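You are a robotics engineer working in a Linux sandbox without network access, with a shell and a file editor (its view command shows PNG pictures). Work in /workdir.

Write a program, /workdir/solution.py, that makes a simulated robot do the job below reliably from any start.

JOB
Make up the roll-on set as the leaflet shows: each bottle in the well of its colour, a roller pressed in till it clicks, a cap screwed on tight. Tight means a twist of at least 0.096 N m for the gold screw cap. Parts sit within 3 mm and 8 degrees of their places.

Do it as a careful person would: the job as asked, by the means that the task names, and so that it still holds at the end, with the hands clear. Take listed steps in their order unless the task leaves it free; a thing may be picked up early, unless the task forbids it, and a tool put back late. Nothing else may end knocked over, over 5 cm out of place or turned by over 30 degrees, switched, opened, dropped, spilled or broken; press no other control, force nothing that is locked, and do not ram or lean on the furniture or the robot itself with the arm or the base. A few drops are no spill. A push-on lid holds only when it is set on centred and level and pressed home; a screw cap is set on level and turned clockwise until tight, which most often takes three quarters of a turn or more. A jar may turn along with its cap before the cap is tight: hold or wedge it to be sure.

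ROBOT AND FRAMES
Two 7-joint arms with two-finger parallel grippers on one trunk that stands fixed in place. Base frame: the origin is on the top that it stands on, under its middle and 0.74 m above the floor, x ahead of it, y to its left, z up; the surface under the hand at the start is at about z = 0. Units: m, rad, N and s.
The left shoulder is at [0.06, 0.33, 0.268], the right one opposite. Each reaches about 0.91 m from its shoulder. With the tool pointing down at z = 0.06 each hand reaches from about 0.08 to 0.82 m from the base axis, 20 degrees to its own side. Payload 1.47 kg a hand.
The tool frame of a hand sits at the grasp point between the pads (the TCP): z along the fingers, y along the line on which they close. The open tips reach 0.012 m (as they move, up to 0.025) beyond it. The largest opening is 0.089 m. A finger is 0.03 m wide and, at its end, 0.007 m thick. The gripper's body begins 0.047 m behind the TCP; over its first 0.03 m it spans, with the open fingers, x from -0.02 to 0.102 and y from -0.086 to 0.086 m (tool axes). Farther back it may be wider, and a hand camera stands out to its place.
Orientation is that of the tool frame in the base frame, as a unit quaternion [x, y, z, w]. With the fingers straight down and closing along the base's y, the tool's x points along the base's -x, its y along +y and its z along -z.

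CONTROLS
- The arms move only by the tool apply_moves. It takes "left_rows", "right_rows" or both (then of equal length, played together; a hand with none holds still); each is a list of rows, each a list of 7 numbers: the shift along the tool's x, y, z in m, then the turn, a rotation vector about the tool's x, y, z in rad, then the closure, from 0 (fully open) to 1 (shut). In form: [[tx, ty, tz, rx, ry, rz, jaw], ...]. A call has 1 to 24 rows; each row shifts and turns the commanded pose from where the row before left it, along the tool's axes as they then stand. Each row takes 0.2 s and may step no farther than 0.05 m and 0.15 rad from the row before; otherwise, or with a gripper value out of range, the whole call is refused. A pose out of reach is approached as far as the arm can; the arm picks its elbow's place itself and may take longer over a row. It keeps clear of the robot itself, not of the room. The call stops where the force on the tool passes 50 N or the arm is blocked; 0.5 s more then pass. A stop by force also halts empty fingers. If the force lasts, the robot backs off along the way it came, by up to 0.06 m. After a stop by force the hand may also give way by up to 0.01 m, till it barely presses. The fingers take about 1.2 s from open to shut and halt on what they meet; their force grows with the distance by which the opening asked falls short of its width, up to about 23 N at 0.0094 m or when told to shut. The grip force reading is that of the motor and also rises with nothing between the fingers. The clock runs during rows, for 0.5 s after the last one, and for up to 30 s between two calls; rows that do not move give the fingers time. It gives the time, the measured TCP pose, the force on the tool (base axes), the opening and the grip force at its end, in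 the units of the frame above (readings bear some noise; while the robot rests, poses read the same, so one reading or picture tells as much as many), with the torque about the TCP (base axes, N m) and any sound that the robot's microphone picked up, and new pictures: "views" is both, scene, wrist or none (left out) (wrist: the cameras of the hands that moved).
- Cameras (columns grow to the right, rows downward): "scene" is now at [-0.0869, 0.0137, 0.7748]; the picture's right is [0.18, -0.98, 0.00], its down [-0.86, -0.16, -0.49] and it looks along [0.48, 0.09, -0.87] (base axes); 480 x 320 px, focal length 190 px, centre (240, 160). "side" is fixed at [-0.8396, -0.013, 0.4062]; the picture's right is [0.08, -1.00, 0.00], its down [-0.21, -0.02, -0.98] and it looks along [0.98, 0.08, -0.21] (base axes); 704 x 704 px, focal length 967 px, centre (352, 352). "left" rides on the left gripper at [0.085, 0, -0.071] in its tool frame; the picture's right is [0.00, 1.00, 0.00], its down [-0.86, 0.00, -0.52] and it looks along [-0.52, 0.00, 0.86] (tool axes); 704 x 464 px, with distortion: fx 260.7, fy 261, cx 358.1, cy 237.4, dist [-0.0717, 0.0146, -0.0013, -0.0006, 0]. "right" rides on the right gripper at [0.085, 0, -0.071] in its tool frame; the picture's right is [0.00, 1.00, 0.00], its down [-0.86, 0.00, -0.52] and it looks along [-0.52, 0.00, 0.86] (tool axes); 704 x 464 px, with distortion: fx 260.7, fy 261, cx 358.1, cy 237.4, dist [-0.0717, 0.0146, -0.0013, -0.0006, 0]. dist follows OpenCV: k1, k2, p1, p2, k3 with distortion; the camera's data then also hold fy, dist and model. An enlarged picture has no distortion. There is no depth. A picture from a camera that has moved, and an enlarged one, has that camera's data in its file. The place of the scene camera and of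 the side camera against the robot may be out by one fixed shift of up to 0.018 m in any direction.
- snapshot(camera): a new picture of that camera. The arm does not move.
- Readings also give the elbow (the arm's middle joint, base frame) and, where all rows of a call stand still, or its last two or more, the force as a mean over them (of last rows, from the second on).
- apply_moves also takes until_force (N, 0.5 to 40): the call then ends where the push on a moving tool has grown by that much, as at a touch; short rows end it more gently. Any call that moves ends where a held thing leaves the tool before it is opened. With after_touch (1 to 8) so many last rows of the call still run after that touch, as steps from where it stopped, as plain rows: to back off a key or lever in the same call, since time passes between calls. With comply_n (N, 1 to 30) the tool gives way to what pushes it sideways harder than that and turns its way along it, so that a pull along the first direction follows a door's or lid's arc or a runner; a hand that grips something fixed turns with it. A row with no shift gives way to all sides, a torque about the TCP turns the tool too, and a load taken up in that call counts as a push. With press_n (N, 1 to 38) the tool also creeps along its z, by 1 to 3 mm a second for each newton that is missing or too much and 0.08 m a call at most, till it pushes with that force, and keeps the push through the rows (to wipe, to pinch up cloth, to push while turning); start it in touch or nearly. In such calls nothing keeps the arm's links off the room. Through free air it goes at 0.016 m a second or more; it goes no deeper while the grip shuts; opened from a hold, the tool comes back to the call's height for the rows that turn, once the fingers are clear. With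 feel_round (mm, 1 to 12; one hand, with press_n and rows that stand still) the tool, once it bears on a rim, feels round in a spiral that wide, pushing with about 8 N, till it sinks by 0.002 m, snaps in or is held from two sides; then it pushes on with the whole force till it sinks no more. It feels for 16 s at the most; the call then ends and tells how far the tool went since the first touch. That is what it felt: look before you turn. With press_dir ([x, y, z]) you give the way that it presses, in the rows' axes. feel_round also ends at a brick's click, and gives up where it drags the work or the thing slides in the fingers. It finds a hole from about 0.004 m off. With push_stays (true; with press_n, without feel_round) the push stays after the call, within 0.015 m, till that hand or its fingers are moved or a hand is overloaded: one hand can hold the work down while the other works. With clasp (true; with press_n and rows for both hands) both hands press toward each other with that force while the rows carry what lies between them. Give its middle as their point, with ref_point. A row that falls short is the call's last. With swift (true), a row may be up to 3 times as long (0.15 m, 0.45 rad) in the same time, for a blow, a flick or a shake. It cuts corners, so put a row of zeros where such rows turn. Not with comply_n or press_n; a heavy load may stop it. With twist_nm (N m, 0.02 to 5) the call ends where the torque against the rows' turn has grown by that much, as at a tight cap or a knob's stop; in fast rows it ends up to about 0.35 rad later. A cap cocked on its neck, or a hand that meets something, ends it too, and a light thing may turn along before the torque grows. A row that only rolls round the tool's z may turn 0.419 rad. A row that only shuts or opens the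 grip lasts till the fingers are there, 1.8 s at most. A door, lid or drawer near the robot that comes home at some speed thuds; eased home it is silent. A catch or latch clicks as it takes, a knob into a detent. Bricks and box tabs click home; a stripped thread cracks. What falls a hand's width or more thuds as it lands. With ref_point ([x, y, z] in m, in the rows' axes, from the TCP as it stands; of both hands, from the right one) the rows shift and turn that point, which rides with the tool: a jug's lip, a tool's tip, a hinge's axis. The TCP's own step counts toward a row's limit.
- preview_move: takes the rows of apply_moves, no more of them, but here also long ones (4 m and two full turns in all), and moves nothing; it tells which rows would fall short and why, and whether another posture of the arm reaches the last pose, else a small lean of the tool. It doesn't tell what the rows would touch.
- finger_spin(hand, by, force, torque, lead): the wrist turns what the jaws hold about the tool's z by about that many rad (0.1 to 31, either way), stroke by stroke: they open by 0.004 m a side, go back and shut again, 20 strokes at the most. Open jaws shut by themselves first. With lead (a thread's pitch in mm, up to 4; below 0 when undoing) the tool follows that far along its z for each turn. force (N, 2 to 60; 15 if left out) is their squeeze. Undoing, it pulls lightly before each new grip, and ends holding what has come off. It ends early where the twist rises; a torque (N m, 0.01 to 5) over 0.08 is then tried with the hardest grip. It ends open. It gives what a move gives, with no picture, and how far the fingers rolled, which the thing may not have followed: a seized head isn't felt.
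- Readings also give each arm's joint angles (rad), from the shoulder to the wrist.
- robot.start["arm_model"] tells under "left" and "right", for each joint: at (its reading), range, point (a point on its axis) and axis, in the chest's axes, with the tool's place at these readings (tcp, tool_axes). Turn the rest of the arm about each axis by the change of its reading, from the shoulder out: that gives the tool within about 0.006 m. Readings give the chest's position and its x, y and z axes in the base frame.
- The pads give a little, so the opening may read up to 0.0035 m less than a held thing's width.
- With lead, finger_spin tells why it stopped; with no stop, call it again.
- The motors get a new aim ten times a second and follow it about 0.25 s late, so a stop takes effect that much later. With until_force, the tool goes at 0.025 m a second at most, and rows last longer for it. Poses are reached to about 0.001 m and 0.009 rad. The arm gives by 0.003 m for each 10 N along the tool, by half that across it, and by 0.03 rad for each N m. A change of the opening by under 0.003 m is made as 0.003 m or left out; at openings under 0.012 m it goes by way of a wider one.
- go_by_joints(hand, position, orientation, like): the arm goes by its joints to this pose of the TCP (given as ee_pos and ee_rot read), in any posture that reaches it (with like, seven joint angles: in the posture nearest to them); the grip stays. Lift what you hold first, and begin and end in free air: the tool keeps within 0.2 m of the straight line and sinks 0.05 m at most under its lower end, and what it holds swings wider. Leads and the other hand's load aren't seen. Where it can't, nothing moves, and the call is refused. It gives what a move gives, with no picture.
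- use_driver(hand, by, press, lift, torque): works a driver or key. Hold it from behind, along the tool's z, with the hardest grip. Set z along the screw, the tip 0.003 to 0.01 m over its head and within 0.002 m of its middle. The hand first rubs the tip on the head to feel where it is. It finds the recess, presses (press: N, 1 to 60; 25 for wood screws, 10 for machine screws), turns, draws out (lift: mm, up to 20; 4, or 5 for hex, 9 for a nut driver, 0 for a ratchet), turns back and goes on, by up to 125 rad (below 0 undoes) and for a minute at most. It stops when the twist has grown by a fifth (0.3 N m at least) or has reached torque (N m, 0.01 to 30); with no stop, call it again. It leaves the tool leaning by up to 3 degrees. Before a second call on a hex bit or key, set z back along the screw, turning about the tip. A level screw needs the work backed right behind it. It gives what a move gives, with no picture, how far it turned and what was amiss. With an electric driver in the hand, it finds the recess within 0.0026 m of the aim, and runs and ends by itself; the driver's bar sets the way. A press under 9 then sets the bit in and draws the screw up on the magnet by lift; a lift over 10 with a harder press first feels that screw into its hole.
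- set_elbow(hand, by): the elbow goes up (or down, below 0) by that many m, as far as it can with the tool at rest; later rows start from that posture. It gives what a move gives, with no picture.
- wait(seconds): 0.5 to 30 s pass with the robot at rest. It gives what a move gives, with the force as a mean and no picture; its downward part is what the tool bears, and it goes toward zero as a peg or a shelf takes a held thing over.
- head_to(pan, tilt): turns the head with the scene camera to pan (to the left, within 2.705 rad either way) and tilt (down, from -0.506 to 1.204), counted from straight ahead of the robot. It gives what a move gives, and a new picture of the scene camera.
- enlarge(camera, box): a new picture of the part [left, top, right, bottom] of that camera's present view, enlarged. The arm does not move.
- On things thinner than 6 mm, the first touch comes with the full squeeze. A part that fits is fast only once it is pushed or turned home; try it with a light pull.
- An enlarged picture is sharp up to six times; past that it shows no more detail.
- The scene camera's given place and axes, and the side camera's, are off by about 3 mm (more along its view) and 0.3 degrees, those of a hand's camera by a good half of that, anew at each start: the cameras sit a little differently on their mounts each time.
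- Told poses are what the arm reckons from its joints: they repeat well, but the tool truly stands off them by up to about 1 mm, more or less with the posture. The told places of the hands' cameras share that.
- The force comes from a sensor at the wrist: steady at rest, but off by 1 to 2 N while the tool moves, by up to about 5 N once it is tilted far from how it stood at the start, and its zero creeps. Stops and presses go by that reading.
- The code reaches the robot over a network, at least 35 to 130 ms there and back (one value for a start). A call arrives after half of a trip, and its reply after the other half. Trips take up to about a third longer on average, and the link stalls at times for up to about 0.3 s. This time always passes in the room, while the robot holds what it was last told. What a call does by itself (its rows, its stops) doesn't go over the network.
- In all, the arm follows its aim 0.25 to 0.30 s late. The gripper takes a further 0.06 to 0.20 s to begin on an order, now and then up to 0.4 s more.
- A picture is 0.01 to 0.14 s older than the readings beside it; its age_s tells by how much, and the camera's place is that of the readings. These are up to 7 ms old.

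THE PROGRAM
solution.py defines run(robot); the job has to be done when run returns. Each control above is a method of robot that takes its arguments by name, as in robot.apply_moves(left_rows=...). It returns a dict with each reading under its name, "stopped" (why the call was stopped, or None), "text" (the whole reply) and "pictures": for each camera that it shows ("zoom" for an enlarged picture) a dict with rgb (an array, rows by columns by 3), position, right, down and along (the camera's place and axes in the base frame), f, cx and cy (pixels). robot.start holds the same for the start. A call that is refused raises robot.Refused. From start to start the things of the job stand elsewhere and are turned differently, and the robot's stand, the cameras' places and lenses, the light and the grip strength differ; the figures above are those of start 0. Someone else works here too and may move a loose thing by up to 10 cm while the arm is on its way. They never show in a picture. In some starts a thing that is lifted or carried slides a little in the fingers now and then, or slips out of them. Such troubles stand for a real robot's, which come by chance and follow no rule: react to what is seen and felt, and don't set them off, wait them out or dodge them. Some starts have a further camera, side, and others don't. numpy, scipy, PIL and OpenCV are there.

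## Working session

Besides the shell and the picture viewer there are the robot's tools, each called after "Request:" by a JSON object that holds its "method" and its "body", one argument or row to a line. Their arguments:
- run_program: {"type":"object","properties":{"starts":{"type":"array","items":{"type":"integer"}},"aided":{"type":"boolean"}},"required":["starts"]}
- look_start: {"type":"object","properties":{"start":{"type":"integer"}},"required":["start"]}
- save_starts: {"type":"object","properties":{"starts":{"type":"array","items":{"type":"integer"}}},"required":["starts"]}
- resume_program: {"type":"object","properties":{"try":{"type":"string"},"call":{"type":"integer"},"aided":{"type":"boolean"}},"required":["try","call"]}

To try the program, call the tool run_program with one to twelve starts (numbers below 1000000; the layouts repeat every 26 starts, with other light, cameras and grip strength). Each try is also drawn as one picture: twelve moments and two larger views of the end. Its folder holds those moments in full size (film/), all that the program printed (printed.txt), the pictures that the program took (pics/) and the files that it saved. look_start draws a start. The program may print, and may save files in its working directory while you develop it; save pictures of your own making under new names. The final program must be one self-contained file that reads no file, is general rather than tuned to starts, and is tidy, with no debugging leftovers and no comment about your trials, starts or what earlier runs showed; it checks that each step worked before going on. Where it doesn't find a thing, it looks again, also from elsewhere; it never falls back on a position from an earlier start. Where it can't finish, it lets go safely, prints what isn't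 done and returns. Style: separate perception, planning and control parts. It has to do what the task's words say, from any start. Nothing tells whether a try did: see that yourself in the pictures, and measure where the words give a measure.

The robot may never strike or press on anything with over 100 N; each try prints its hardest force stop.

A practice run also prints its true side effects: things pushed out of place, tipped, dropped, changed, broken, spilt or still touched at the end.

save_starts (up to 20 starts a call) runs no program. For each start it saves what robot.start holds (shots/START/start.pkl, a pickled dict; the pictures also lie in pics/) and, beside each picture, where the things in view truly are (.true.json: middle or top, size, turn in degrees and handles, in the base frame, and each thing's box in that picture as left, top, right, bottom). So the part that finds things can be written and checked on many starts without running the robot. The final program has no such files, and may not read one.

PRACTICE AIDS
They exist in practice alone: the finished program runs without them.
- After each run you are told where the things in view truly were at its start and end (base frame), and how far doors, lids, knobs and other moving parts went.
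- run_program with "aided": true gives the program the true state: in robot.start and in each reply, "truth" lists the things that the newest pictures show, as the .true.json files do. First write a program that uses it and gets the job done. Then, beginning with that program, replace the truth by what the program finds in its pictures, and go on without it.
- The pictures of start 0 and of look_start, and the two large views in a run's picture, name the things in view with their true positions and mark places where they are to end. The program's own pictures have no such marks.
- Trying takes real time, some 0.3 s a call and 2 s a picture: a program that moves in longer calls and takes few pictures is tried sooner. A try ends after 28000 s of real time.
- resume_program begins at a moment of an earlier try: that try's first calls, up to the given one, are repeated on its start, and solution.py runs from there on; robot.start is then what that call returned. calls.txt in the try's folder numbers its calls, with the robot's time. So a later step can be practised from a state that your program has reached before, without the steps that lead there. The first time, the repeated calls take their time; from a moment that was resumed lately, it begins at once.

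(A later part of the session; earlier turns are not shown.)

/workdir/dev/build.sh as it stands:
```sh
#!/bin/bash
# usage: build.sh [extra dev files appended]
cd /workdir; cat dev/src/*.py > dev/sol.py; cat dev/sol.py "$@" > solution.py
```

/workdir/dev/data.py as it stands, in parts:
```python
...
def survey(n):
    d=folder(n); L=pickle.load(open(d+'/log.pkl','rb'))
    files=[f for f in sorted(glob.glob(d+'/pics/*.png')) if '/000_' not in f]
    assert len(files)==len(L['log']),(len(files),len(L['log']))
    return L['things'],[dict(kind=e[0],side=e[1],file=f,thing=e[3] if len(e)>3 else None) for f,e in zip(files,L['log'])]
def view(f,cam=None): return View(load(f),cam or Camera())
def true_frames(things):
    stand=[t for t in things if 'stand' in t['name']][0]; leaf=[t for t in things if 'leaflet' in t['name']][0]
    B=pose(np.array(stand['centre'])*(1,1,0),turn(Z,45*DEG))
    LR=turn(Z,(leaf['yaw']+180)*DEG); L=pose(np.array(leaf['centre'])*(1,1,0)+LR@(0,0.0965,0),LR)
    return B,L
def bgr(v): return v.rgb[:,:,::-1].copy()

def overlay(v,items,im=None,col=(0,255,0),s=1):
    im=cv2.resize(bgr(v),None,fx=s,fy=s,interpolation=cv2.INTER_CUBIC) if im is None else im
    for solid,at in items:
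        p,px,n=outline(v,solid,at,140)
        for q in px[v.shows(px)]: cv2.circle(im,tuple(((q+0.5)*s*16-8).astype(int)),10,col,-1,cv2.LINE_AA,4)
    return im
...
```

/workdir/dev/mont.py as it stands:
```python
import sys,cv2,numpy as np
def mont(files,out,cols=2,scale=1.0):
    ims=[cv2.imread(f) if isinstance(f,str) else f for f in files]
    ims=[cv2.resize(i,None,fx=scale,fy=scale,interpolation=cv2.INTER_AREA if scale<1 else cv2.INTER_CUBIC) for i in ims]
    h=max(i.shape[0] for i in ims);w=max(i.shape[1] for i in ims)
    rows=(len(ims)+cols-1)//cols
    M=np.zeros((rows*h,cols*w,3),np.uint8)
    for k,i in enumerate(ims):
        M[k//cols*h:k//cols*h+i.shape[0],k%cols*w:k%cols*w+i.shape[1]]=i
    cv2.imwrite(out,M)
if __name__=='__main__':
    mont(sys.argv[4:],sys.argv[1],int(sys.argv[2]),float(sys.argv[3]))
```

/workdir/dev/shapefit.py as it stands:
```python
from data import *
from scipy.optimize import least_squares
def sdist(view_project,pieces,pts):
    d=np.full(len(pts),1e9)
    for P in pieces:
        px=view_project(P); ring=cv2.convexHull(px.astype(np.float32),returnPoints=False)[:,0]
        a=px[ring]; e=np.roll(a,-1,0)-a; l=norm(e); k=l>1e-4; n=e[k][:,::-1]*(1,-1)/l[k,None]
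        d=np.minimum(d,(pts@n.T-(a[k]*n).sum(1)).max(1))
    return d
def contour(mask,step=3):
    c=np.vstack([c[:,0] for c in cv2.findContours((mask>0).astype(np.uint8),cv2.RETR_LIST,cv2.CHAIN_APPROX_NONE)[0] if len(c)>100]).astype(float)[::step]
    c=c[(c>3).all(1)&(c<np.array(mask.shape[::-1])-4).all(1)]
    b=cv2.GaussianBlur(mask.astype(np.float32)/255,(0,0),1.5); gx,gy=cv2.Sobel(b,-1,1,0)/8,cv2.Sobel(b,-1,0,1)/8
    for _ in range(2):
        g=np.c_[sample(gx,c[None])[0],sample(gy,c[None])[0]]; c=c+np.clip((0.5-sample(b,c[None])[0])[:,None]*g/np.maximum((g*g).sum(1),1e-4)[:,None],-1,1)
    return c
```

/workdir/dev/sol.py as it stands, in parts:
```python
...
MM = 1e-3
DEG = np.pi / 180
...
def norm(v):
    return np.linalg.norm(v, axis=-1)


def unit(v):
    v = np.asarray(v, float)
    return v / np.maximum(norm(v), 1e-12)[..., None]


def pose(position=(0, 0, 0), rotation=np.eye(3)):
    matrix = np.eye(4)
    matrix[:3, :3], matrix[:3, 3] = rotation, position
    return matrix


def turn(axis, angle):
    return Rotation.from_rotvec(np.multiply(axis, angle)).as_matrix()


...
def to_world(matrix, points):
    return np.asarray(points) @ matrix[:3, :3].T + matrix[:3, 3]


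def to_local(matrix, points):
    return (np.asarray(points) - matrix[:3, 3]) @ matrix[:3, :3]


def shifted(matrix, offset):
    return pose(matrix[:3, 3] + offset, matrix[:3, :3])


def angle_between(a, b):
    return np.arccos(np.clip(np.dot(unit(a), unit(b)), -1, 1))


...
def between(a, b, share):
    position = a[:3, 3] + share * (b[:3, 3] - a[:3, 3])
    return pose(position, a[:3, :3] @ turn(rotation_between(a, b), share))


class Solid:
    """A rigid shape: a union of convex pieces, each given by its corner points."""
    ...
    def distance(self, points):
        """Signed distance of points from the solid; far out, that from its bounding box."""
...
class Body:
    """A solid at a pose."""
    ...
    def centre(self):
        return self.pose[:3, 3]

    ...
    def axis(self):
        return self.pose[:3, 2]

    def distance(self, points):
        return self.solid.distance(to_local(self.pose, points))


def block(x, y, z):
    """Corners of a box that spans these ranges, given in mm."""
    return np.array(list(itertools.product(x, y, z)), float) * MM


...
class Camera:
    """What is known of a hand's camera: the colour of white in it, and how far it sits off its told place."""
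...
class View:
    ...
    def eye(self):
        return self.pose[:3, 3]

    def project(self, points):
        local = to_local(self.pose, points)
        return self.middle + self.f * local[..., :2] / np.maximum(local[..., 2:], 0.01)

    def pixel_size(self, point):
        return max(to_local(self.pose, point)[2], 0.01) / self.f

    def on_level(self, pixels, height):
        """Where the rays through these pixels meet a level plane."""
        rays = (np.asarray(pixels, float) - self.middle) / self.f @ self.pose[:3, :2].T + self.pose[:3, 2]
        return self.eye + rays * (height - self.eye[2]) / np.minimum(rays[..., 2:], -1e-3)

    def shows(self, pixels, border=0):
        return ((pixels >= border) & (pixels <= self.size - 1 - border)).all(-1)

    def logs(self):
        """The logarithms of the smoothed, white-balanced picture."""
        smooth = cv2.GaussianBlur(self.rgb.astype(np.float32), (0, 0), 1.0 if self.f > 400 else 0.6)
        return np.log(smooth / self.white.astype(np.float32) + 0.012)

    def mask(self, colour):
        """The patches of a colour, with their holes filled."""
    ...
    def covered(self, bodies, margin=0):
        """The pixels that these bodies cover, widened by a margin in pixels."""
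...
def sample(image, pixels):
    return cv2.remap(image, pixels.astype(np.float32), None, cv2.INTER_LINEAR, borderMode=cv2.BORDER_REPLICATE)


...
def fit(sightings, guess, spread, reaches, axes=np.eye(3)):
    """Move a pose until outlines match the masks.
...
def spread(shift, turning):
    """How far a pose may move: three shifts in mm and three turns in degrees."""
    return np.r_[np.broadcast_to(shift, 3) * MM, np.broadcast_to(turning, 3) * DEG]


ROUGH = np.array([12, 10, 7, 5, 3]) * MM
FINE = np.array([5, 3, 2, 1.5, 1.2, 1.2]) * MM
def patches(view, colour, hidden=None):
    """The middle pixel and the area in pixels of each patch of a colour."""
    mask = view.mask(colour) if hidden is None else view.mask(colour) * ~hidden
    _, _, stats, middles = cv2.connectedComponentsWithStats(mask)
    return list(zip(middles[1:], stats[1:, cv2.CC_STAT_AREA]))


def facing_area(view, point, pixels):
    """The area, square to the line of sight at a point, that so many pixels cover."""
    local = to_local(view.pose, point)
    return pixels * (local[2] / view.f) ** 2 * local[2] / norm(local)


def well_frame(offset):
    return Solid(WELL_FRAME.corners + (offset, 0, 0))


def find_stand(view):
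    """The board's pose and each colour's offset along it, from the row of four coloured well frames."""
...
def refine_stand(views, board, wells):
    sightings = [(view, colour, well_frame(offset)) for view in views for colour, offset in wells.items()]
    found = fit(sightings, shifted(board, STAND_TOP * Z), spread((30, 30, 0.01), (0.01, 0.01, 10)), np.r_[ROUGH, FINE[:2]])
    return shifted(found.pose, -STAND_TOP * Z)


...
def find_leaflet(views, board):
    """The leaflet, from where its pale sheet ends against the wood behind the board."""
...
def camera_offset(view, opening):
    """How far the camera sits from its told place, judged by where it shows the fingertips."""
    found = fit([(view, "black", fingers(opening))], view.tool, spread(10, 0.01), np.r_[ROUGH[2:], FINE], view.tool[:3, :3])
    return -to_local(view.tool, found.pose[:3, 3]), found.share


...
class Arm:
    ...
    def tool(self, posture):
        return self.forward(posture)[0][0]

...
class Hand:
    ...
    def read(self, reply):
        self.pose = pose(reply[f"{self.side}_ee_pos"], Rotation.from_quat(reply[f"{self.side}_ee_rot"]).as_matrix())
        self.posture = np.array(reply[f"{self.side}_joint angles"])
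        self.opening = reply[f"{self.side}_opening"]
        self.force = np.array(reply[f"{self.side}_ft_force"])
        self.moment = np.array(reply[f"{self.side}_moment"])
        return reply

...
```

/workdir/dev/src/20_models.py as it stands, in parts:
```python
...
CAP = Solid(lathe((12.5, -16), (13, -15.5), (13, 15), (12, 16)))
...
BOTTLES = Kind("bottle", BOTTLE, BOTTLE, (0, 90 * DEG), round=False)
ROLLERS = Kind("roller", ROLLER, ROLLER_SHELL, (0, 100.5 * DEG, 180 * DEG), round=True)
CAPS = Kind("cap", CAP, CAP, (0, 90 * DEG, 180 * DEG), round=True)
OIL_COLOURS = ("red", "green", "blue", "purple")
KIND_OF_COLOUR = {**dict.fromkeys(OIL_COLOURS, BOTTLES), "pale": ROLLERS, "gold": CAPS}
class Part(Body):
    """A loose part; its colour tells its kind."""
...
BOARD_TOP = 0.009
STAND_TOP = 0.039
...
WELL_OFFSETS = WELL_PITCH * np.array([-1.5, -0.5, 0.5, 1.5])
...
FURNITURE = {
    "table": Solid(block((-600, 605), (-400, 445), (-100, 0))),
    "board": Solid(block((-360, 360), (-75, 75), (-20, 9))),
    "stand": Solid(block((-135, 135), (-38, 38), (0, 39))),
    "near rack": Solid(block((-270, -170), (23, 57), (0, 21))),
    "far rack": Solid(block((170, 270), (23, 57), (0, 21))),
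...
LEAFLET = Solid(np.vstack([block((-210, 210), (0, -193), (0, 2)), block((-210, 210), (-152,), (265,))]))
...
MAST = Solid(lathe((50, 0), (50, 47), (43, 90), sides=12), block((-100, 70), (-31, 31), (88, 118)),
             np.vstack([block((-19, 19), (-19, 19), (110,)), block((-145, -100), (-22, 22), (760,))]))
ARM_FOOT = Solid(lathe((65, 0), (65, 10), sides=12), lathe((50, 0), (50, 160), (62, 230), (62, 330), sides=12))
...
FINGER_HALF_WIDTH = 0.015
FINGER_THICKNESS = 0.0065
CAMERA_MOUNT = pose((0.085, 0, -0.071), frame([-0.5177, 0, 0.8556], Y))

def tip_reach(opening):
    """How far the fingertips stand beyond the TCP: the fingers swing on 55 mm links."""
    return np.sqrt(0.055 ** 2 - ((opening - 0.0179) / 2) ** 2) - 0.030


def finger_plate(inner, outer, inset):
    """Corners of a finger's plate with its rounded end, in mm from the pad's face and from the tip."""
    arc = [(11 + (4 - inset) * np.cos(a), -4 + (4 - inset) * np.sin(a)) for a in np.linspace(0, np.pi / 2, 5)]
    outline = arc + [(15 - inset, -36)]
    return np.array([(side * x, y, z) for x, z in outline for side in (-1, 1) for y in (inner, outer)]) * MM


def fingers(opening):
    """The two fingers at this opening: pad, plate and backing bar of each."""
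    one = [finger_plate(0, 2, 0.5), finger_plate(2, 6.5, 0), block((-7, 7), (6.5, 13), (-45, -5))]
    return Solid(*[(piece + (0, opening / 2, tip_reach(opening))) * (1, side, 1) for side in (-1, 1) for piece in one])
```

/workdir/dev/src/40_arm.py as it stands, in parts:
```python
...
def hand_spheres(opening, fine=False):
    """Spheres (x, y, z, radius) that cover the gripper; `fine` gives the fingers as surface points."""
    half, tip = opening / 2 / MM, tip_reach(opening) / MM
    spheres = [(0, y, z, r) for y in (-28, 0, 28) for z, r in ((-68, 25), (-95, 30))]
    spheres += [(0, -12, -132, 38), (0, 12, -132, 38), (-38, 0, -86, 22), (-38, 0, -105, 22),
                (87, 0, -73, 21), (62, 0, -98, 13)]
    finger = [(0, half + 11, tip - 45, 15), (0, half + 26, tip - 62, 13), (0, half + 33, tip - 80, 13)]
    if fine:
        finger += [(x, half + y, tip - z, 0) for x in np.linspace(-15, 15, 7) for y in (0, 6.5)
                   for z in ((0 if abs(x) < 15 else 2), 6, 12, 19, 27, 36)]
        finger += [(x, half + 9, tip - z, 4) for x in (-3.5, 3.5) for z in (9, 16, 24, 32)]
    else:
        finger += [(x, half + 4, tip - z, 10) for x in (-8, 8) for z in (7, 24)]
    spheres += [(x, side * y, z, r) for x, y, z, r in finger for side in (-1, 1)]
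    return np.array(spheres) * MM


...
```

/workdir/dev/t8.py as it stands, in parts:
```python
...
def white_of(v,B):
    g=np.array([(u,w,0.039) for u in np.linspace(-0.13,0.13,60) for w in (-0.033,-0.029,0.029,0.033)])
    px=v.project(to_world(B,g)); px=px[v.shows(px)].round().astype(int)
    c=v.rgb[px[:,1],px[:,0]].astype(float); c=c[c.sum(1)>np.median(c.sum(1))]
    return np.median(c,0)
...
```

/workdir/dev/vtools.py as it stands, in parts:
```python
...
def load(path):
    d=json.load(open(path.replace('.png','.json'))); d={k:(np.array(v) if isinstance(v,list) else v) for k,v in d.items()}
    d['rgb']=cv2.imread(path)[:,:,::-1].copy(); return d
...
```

View /workdir/dev/m1.png

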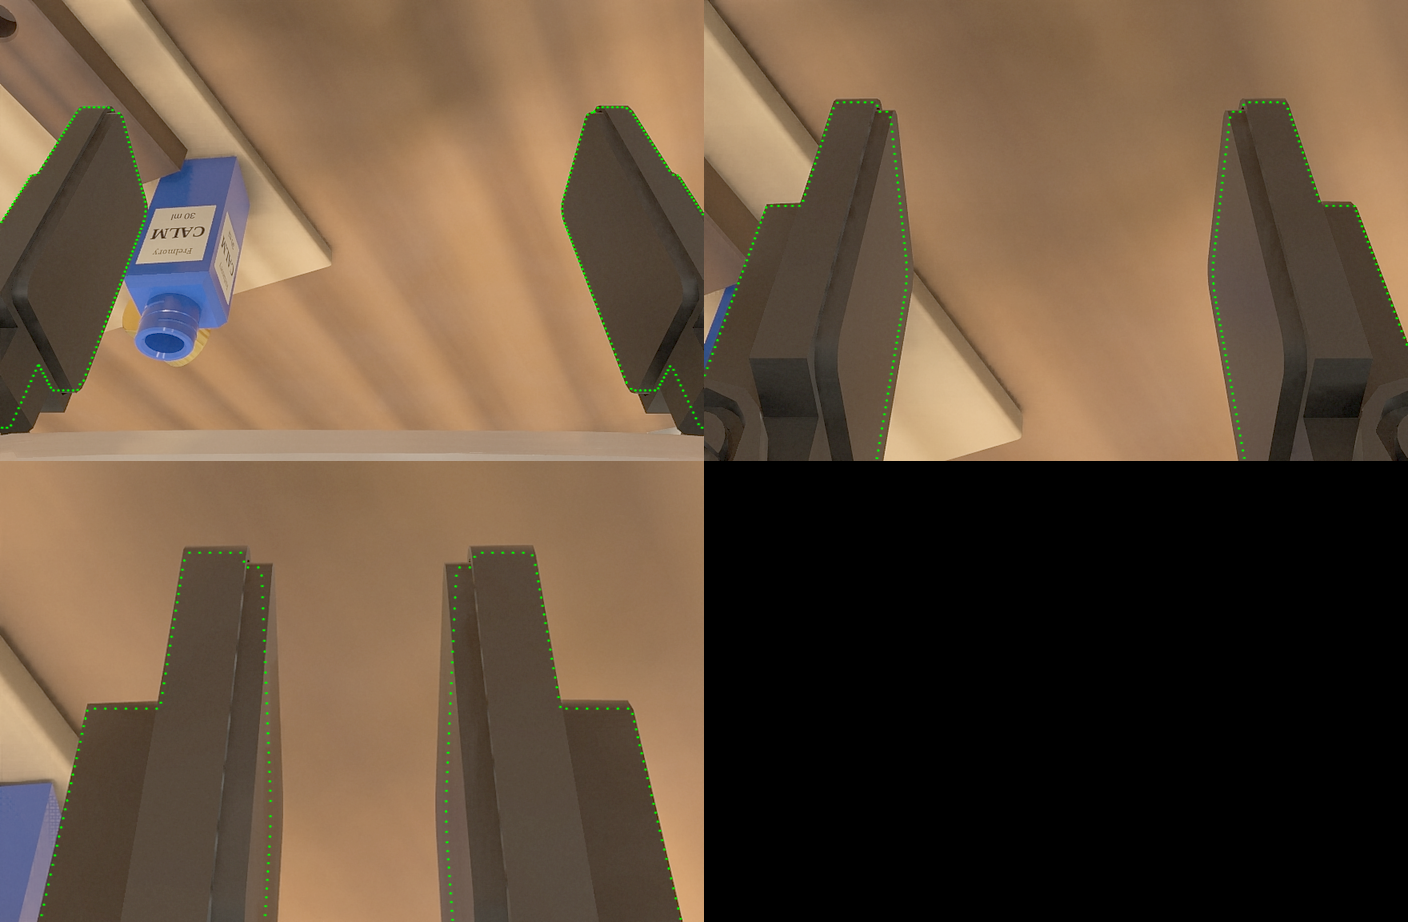

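```bash
cd /workdir/dev; cat > t15.py <<'EOF'
from shapefit import *
from t8 import white_of as w2
names='pad_in plate_out rad inset_side inset_tip bar_out bar_end'.split()
x0=np.array([-0.2,6.5,4,0.5,1,13,8])
def model(x,op):
    pad_in,plate_out,rad,ins,int_,bo,be=x; half=15; pad_out=2; bh=7
    tip=tip_reach(op)*1e3
    def plate(y0,y1,h,t,r):
        arc=[(h-r+r*np.cos(a),-t-r+r*np.sin(a)) for a in np.linspace(0,np.pi/2,5)]+[(h,-36)]
        return np.array([(s*x,y,z) for x,z in arc for s in (-1,1) for y in (y0,y1)])
    one=[plate(pad_in,pad_out,half-ins,int_,rad-ins),plate(pad_out,plate_out,half,0,rad),block((-bh,bh),(plate_out,bo),(-45,-be))*1e3]
    return [(p+(0,op*500,tip))*(1,s,1)*1e-3 for s in (-1,1) for p in one]
D=[];O=[];SO=[]
for n in range(0,26):
    T,S=survey(n); B,L=true_frames(T)
    c=B[:3,3]; uv=np.round(B[:3,:3].T@c/0.005)*0.005; B=pose(B[:3,:3]@uv,B[:3,:3])
    if n in (0,5,19,20,24): print(c,uv)
    for e in S:
        if e['kind']=='fingers':
            W=[x for x in S if x['kind']=='wide' and x['side']==e['side']]
            cam=Camera(white_of(view(W[0]['file']),B)); op=e['thing']
            v=view(e['file'],cam); c=contour(v.mask('black'),4); off,_=camera_offset(v,op)
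            d=sdist(lambda P:v.project(to_world(v.tool,P-off)),model(x0,op),c)*0.12/v.f
            lim=v.project(to_world(v.tool,np.array([-0.015,0,tip_reach(op)-0.024])-off))[1]
            D.append((v,op,c[(np.abs(d)<0.0015)&(c[:,1]<lim)])); O.append(off*1e3)
            so=[]
            for x in W:
                w=view(x['file'],cam); g=shifted(B,STAND_TOP*Z)
                f=fit([(w,c_,well_frame(o)) for c_,o in zip(OIL_COLOURS,WELL_OFFSETS)],g,spread(30,(.01,.01,.01)),np.r_[ROUGH[2:],FINE[:3]])
                so.append(-(f.pose[:3,3]-g[:3,3])@w.tool[:3,:3])
            SO.append(np.mean(so,0)*1e3)
O=np.array(O); SO=np.array(SO); print(sorted(set(d[1] for d in D)))
def r1(x,o,d): v,op,c=d; return sdist(lambda P:v.project(to_world(v.tool,P-o*1e-3)),model(x,op),c)*120/v.f
x=x0.astype(float)
for it in range(6):
    A=np.zeros((7+O.size,)*2); b=np.zeros(len(A))
    for i,d in enumerate(D):
        r=r1(x,O[i],d); J=np.array([(r1(x+0.05*e,O[i],d)-r)/0.05 for e in np.eye(7)]+[(r1(x,O[i]+0.05*e,d)-r)/0.05 for e in np.eye(3)]).T
        w=1/(1+(r/0.15)**2); idx=np.r_[0:7,7+3*i:10+3*i]; A[np.ix_(idx,idx)]+=J.T*w@J; b[idx]-=J.T*w@r
    A[:7,:7]+=np.eye(7)*0.5; b[:7]-=0.5*(x-x0)
    s=np.linalg.solve(A,b); x=x+s[:7]; O=O+s[7:].reshape(-1,3)
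print(dict(zip(names,x.round(2).tolist())),np.median(np.abs(r)))
print('finger',O.mean(0),O.std(0)); print('stand',SO.mean(0),SO.std(0)); print('diff',(O-SO).mean(0),(O-SO).std(0)); print(O[:2])
EOF
time python3 t15.py
```

```text
[0.339 0.134 0.   ] [ 0.335 -0.145  0.   ]
[0.339 0.064 0.   ] [ 0.285 -0.195  0.   ]
[0.375 0.099 0.   ] [ 0.335 -0.195  0.   ]
[0.304 0.028 0.   ] [ 0.235 -0.195  0.   ]
[0.304 0.099 0.   ] [ 0.285 -0.145  0.   ]
[0.0887, 0.0888, 0.0889, 0.089]
{'pad_in': -0.15, 'plate_out': 6.83, 'rad': 3.75, 'inset_side': 0.45, 'inset_tip': 1.59, 'bar_out': 13.77, 'bar_end': 9.25} 0.08909362755491715
finger [-1.0127 -0.0652  0.9616] [1.5548 1.0556 1.8443]
stand [-0.6365 -0.2306  2.1755] [1.804  1.1733 2.0384]
diff [-0.3762  0.1654 -1.2139] [0.6921 0.4914 1.1168]
[[-0.8153 -0.6025 -0.9105]
 [ 0.2395  0.6681  1.4406]]
real	0m15.954s
user	0m14.385s
sys	0m2.441s
```

```bash
cd /workdir/dev; sed -i 's/^    s=np.linalg.solve(A,b)/    M=np.zeros((3,len(A))); M[:,7:]=np.tile(np.eye(3),len(O))\/len(O); A+=1e5*M.T@M; b-=1e5*M.T@O.mean(0)\n    s=np.linalg.solve(A,b)/' t15.py; python3 t15.py | tail -6; cat > t14.py <<'EOF'
from data import *
ims=[]
v=view(f'../runs/007_start0/pics/003_zoom.png'); off,sh=camera_offset(v,0.0888); print(off*1e3,sh)
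for f,op in (('003',0.0888),('006',0.0396),('008',0.0136)):
    v=view(f'../runs/007_start0/pics/{f}_zoom.png')
    im=np.clip(255*(bgr(v)/255.)**0.6,0,255).astype(np.uint8)
    ims+=[overlay(v,[(fingers(op),v.tool@pose(-off))],im)]
mont(ims,'m1.png',2,1)
EOF
```

```text
{'pad_in': 0.3, 'plate_out': 7.56, 'rad': 3.49, 'inset_side': 0.45, 'inset_tip': 1.69, 'bar_out': 14.53, 'bar_end': 9.18} 0.09503441874487903
finger [-0.     -0.0015  0.    ] [1.578  1.0673 1.8736]
stand [-0.6365 -0.2306  2.1755] [1.804  1.1733 2.0384]
diff [ 0.6365  0.2291 -2.1755] [0.6872 0.4899 1.1248]
[[ 0.176  -0.5637 -1.8514]
 [ 1.3075  0.7541  0.4344]]
```

```bash
cd /workdir/dev; python3 - <<'EOF'
p='src/20_models.py'; s=open(p).read()
a=s.index('def finger_plate')
s=s[:a]+'''def finger_plate(inner, outer, half_width, end):
    """Corners of a finger's plate with its rounded end, in mm from the pad's face and from the tip."""
    arc = [(half_width - 3.4 * (1 - np.cos(a)), end - 3.4 * (1 - np.sin(a))) for a in np.linspace(0, np.pi / 2, 5)]
    return np.array([(side * x, y, z) for x, z in arc + [(half_width, -36)] for side in (-1, 1) for y in (inner, outer)]) * MM


def fingers(opening):
    """The two fingers at this opening: pad, plate and backing bar of each."""
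    one = [finger_plate(0.3, 2.5, 14.55, -1.6), finger_plate(2.5, 7.55, 15, 0), block((-7, 7), (7.55, 14.5), (-45, -9.2))]
    return Solid(*[(piece + (0, opening / 2, tip_reach(opening))) * (1, side, 1) for side in (-1, 1) for piece in one])


'''
s=s.replace("FINGER_THICKNESS = 0.0065\n","")
open(p,'w').write(s)
p='src/40_arm.py'; s=open(p).read()
s=s.replace("for y in (0, 6.5)","for y in (0, 7.5)").replace("(x, half + 9, tip - z, 4) for x in (-3.5, 3.5) for z in (9, 16, 24, 32)","(x, half + 10.5, tip - z, 4.5) for x in (-3.5, 3.5) for z in (12, 18, 25, 32)")
open(p,'w').write(s)
EOF
bash build.sh; python3 t14.py
```

```text
[ 0.2391 -0.6559 -1.7723] 0.3129330929542647
```

View /workdir/dev/m1.png

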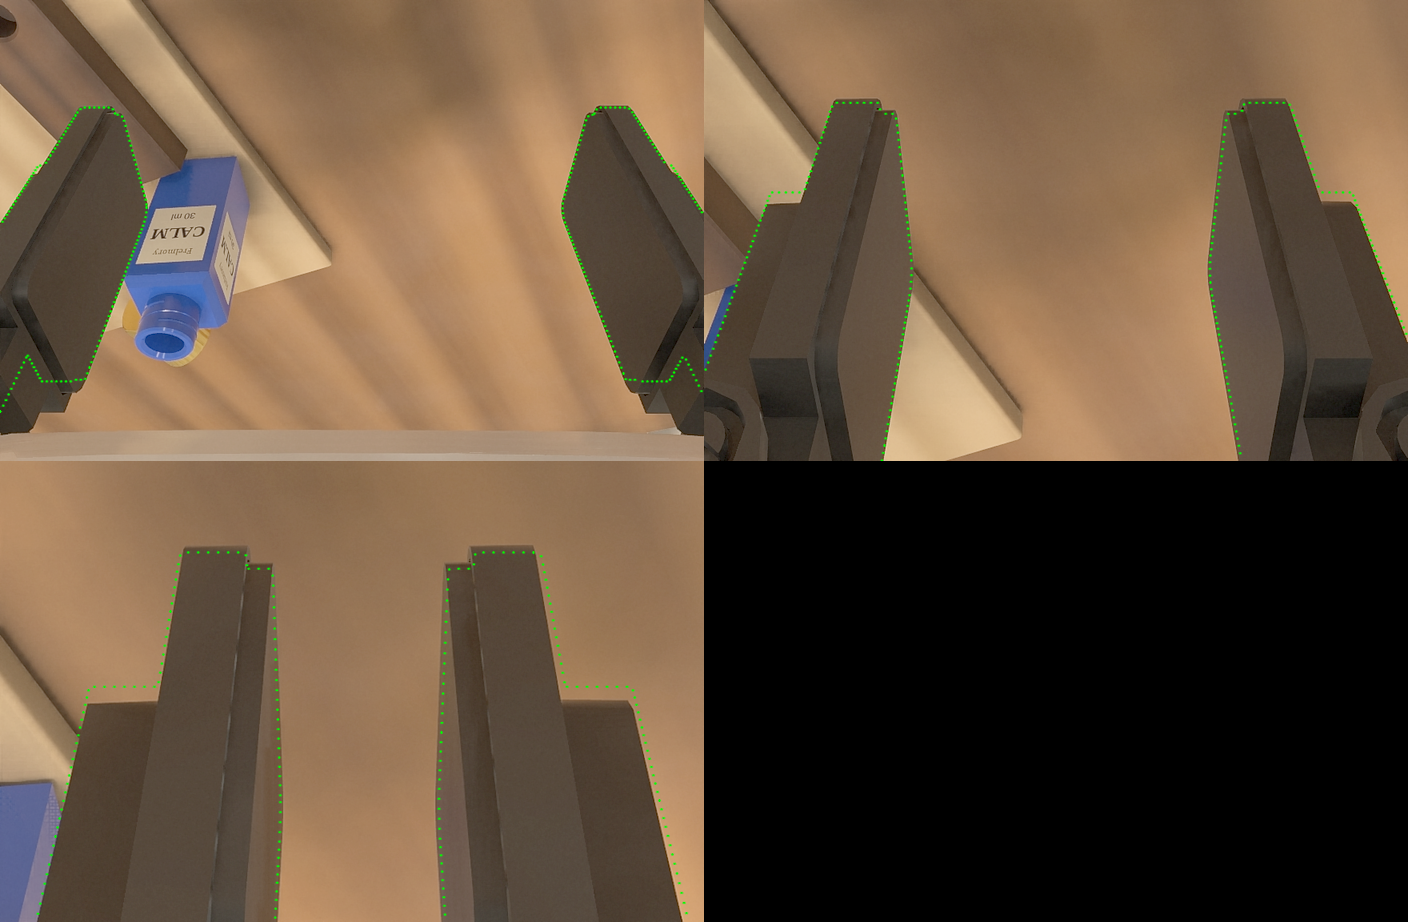

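```bash
cd /workdir/dev; python3 - <<'EOF'
p='src/20_models.py'; s=open(p).read()
s=s.replace('''the fingers swing on 55 mm links."""
    return np.sqrt(0.055 ** 2 - ((opening - 0.0179) / 2) ** 2) - 0.030''','''the fingers swing on links."""
    return np.sqrt(0.0535 ** 2 - ((opening - 0.0179) / 2) ** 2) - 0.028''')
open(p,'w').write(s)
EOF
cat > src/34_parts.py <<'EOF'
def spots(view, board, known):
    """The colour and pixel of each patch on the table that could be a part and is none of the known bodies."""
    hidden, found = view.covered(known, margin=2), []
    oils = cv2.dilate(np.max([view.mask(colour) for colour in OIL_COLOURS], axis=0), np.ones((5, 5))) > 0
    for colour, kind in KIND_OF_COLOUR.items():
        width, _, length = kind.solid.high - kind.solid.low
        for middle, pixels in patches(view, colour, hidden if kind is BOTTLES else hidden | oils):
            point = view.on_level(middle, 0.02)
            on_table = FURNITURE["table"].distance(to_local(board, point[None]))[0] < 0.021
            if on_table and pixels > 20 and 0.25 < facing_area(view, point, pixels) / (width * length) < 4:
                found.append((colour, middle))
    return found


def resting_height(kind, rotation):
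    return -(kind.solid.corners @ rotation[2]).min()


def resting_rotations(kind):
    """Ways in which a part can stand or lie, spaced closely enough for a fit to reach those between."""
    for tilt in kind.rests:
        if abs(np.sin(tilt)) > 0.1:
            yaws = np.arange(0, 180 if kind is CAPS else 360, 45)
        else:
            yaws = (0,) if kind.round else (0, 30, 60)
        yield from (turn(Z, yaw * DEG) @ turn(Y, tilt) for yaw in yaws)


def loose_spread(kind, shift, turning):
    """The spread of a pose along the part's own axes; a round part need not turn about its axis."""
    return spread(shift, (turning, turning, 0.01 if kind.round else turning))


def identify(colour, view, pixel, views):
    """Fit a part to a patch at a pixel of one view, using the other views that show the place."""
    kind = KIND_OF_COLOUR[colour]
    place = view.on_level(pixel, 0.02)
    sightings = [(other, colour, kind.shell) for other in views if other.shows(other.project(place), 0.02 / other.pixel_size(place))]
    if not sightings:
        return None
    fits = []
    for rotation in resting_rotations(kind):
        guess = pose(view.on_level(pixel, resting_height(kind, rotation) + BOARD_TOP / 2), rotation)
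        fits.append(fit(sightings, guess, spread((20, 20, 6), (15, 15, 40)), ROUGH))
    fits = [fit(sightings, rough.pose, loose_spread(kind, 6, 20), FINE, rough.pose[:3, :3])
            for rough in sorted(fits, key=lambda rough: -rough.share)[:4]]
    return max(fits, key=lambda found: found.share)


def mouth_evidence(view, cap):
    """How much a view speaks for the cap's open end being where its pose has it (below 0: against)."""
    toward = unit(to_local(cap, view.eye))
    end, angles = np.sign(toward[2]), np.linspace(0, 2 * np.pi, 40, endpoint=False)
    rings = np.array([[(r * np.cos(a), r * np.sin(a), end * CAP.high[2]) for a in angles] for r in (8 * MM, 11 * MM)])
    pixels = view.project(to_world(cap, rings))
    inner, rim = sample(view.logs(), pixels)
    if not view.shows(pixels).all() or (sample(view.mask("gold"), pixels[1]) > 0).mean() < 0.7:
        return 0.0
    return abs(toward[2]), end, np.percentile(norm(inner - rim), 60)


EOF
bash build.sh; cat > t16.py <<'EOF'
from data import *
import time,multiprocessing
cv2.setNumThreads(1)
def truecol(t): n=t['name']; return 'pale' if 'insert' in n else n.split()[0] if ('bottle' in n or 'cap' in n) else None
def one(n):
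    T,S=survey(n); B,L=true_frames(T); t0=time.time()
    wide=[e for e in S if e['kind']=='wide']
    cams={e['side']:Camera(white_of(view(e['file']),B)) for e in wide[:2]}
    for e in S:
        if e['kind']=='fingers': cams[e['side']].offset=camera_offset(view(e['file'],cams[e['side']]),e['thing'])[0]
    st=[]
    for e in S:
        if e['kind']=='wide': st.append((view(e['file'],cams[e['side']]),[]))
        elif e['kind']=='zoom': st[-1][1].append(view(e['file'],cams[e['side']]))
    V=[w for w,_ in st]
    board,wells=find_stand(V[0]); board=refine_stand(V,board,wells); lf=find_leaflet(V,board)
    out=['== %d leaf %s'%(n,lf and (to_local(L,lf.centre)[:2]*1e3).round(1))]
    lf=lf or Body('l',LEAFLET,L)
    pan=pickle.load(open(f'/workdir/shots/{n}/start.pkl','rb'))['head pan, tilt'][0]
    known=[Body('stand',FURNITURE['stand'],board),lf,Body('mast',MAST,pose(rotation=turn(Z,pan)))]+[Body('f',ARM_FOOT,pose((0.06,s*0.33,0))) for s in (-1,1)]
    parts=[]; tried=0; rec=[]
    for w,_ in st:
        for rep in range(2):
          for colour,px in spots(w,board,known+parts):
            if w.covered([p for p in parts if p.colour==colour])[int(px[1]),int(px[0])]: continue
            place=w.on_level(px,0.02)
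            views=[min(zs,key=lambda z:norm(z.project(place)-z.size/2)) for _,zs in st]
            f=identify(colour,w,px,views); tried+=1
            if f is None: 
                if rep==0: out.append('   nozoom %s %s'%(colour,place.round(3)))
                continue
            if f.share>0.4 and all(norm(p.centre-f.pose[:3,3])>0.012 for p in parts): parts.append(Part(colour,f.pose)); parts[-1].fit=f; parts[-1].views=[v for v in views if v.shows(v.project(place), 0.02 / v.pixel_size(place))]
            elif rep==0: out.append('   rejected %s %s %s'%(colour,place.round(3),np.round(f.shares,2)))
    for t in T:
        c=truecol(t)
        if not c: continue
        cand=[p for p in parts if p.colour==c and norm(p.centre-t['centre'])<0.012]
        if not cand: out.append('   MISSING %s %s'%(t['name'],t['centre'])); continue
        p=cand[0]; parts.remove(p); e=(p.centre-t['centre'])*1e3; tilt=angle_between(p.axis,Z)/DEG
        dt=tilt-t['tilt'] if c!='gold' or abs(tilt-t['tilt'])<abs(180-tilt-t['tilt']) else 180-tilt-t['tilt']
        ev=[mouth_evidence(v,p.pose) for v in p.views] if c=='gold' else []
        rec.append((n,c,e,dt,p.fit.share,p.pose,t,ev))
        if norm(e)>3.5 or abs(dt)>6 or p.fit.share<0.5: out.append('   off %s %s %s tilt %.0f/%d %s'%(c,t['centre'],e.round(1),tilt,t['tilt'],np.round(p.fit.shares,2)))
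    for p in parts: out.append('   EXTRA %s %s %s'%(p.name,p.centre.round(3),np.round(p.fit.shares,2)))
    out[0]+=' tried %d %.1fs'%(tried,time.time()-t0)
    return out,rec
if __name__=='__main__':
    R=[]
    for out,rec in multiprocessing.Pool(2).imap(one,[int(a) for a in sys.argv[1:]] or range(26)): print('\n'.join(out)); R+=rec
    pickle.dump(R,open('fits.pkl','wb'))
    for k in (BOTTLES,ROLLERS,CAPS):
        r=[x for x in R if KIND_OF_COLOUR[x[1]] is k]; E=np.array([x[2] for x in r]); print(k.name,len(r),E.mean(0),E.std(0),'tilt',np.std([x[3] for x in r]).round(1),'share',np.percentile([x[4] for x in r],[0,10,50]))
EOF
export OMP_NUM_THREADS=1 OPENBLAS_NUM_THREADS=1; time python3 t16.py 0 1 2 3 4 5 6 7
```

```text
multiprocessing.pool.RemoteTraceback: 
"""
Traceback (most recent call last):
  File "/workdir/dev/t16.py", line 41, in one
    ev=[mouth_evidence(v,p.pose) for v in p.views] if c=='gold' else []
        ~~~~~~~~~~~~~~^^^^^^^^^^
  File "/workdir/dev/sol.py", line 554, in mouth_evidence
    if not view.shows(pixels).all() or (sample(view.mask("gold"), pixels[1]) > 0).mean() < 0.7:
                                        ~~~~~~^^^^^^^^^^^^^^^^^^^^^^^^^^^^^^
  File "/workdir/dev/sol.py", line 322, in sample
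    return cv2.remap(image, pixels.astype(np.float32), None, cv2.INTER_LINEAR, borderMode=cv2.BORDER_REPLICATE)
           ~~~~~~~~~^^^^^^^^^^^^^^^^^^^^^^^^^^^^^^^^^^^^^^^^^^^^^^^^^^^^^^^^^^^^^^^^^^^^^^^^^^^^^^^^^^^^^^^^^^^
cv2.error: OpenCV(4.12.0) /io/opencv/modules/imgproc/src/imgwarp.cpp:1821: error: (-215:Assertion failed) ((map1.type() == CV_32FC2 || map1.type() == CV_16SC2) && map2.empty()) || (map1.type() == CV_32FC1 && map2.type() == CV_32FC1) in function 'remap'

"""

The above exception was the direct cause of the following exception:

Traceback (most recent call last):
  File "/workdir/dev/t16.py", line 49, in <module>
    for out,rec in multiprocessing.Pool(2).imap(one,[int(a) for a in sys.argv[1:]] or range(26)): print('\n'.join(out)); R+=rec
                   ~~~~~~~~~~~~~~~~~~~~~~~~~~~~^^^^^^^^^^^^^^^^^^^^^^^^^^^^^^^^^^^^^^^^^^^^^^^^^
cv2.error: OpenCV(4.12.0) /io/opencv/modules/imgproc/src/imgwarp.cpp:1821: error: (-215:Assertion failed) ((map1.type() == CV_32FC2 || map1.type() == CV_16SC2) && map2.empty()) || (map1.type() == CV_32FC1 && map2.type() == CV_32FC1) in function 'remap'


real	0m19.189s
user	0m33.064s
sys	0m0.691s
```

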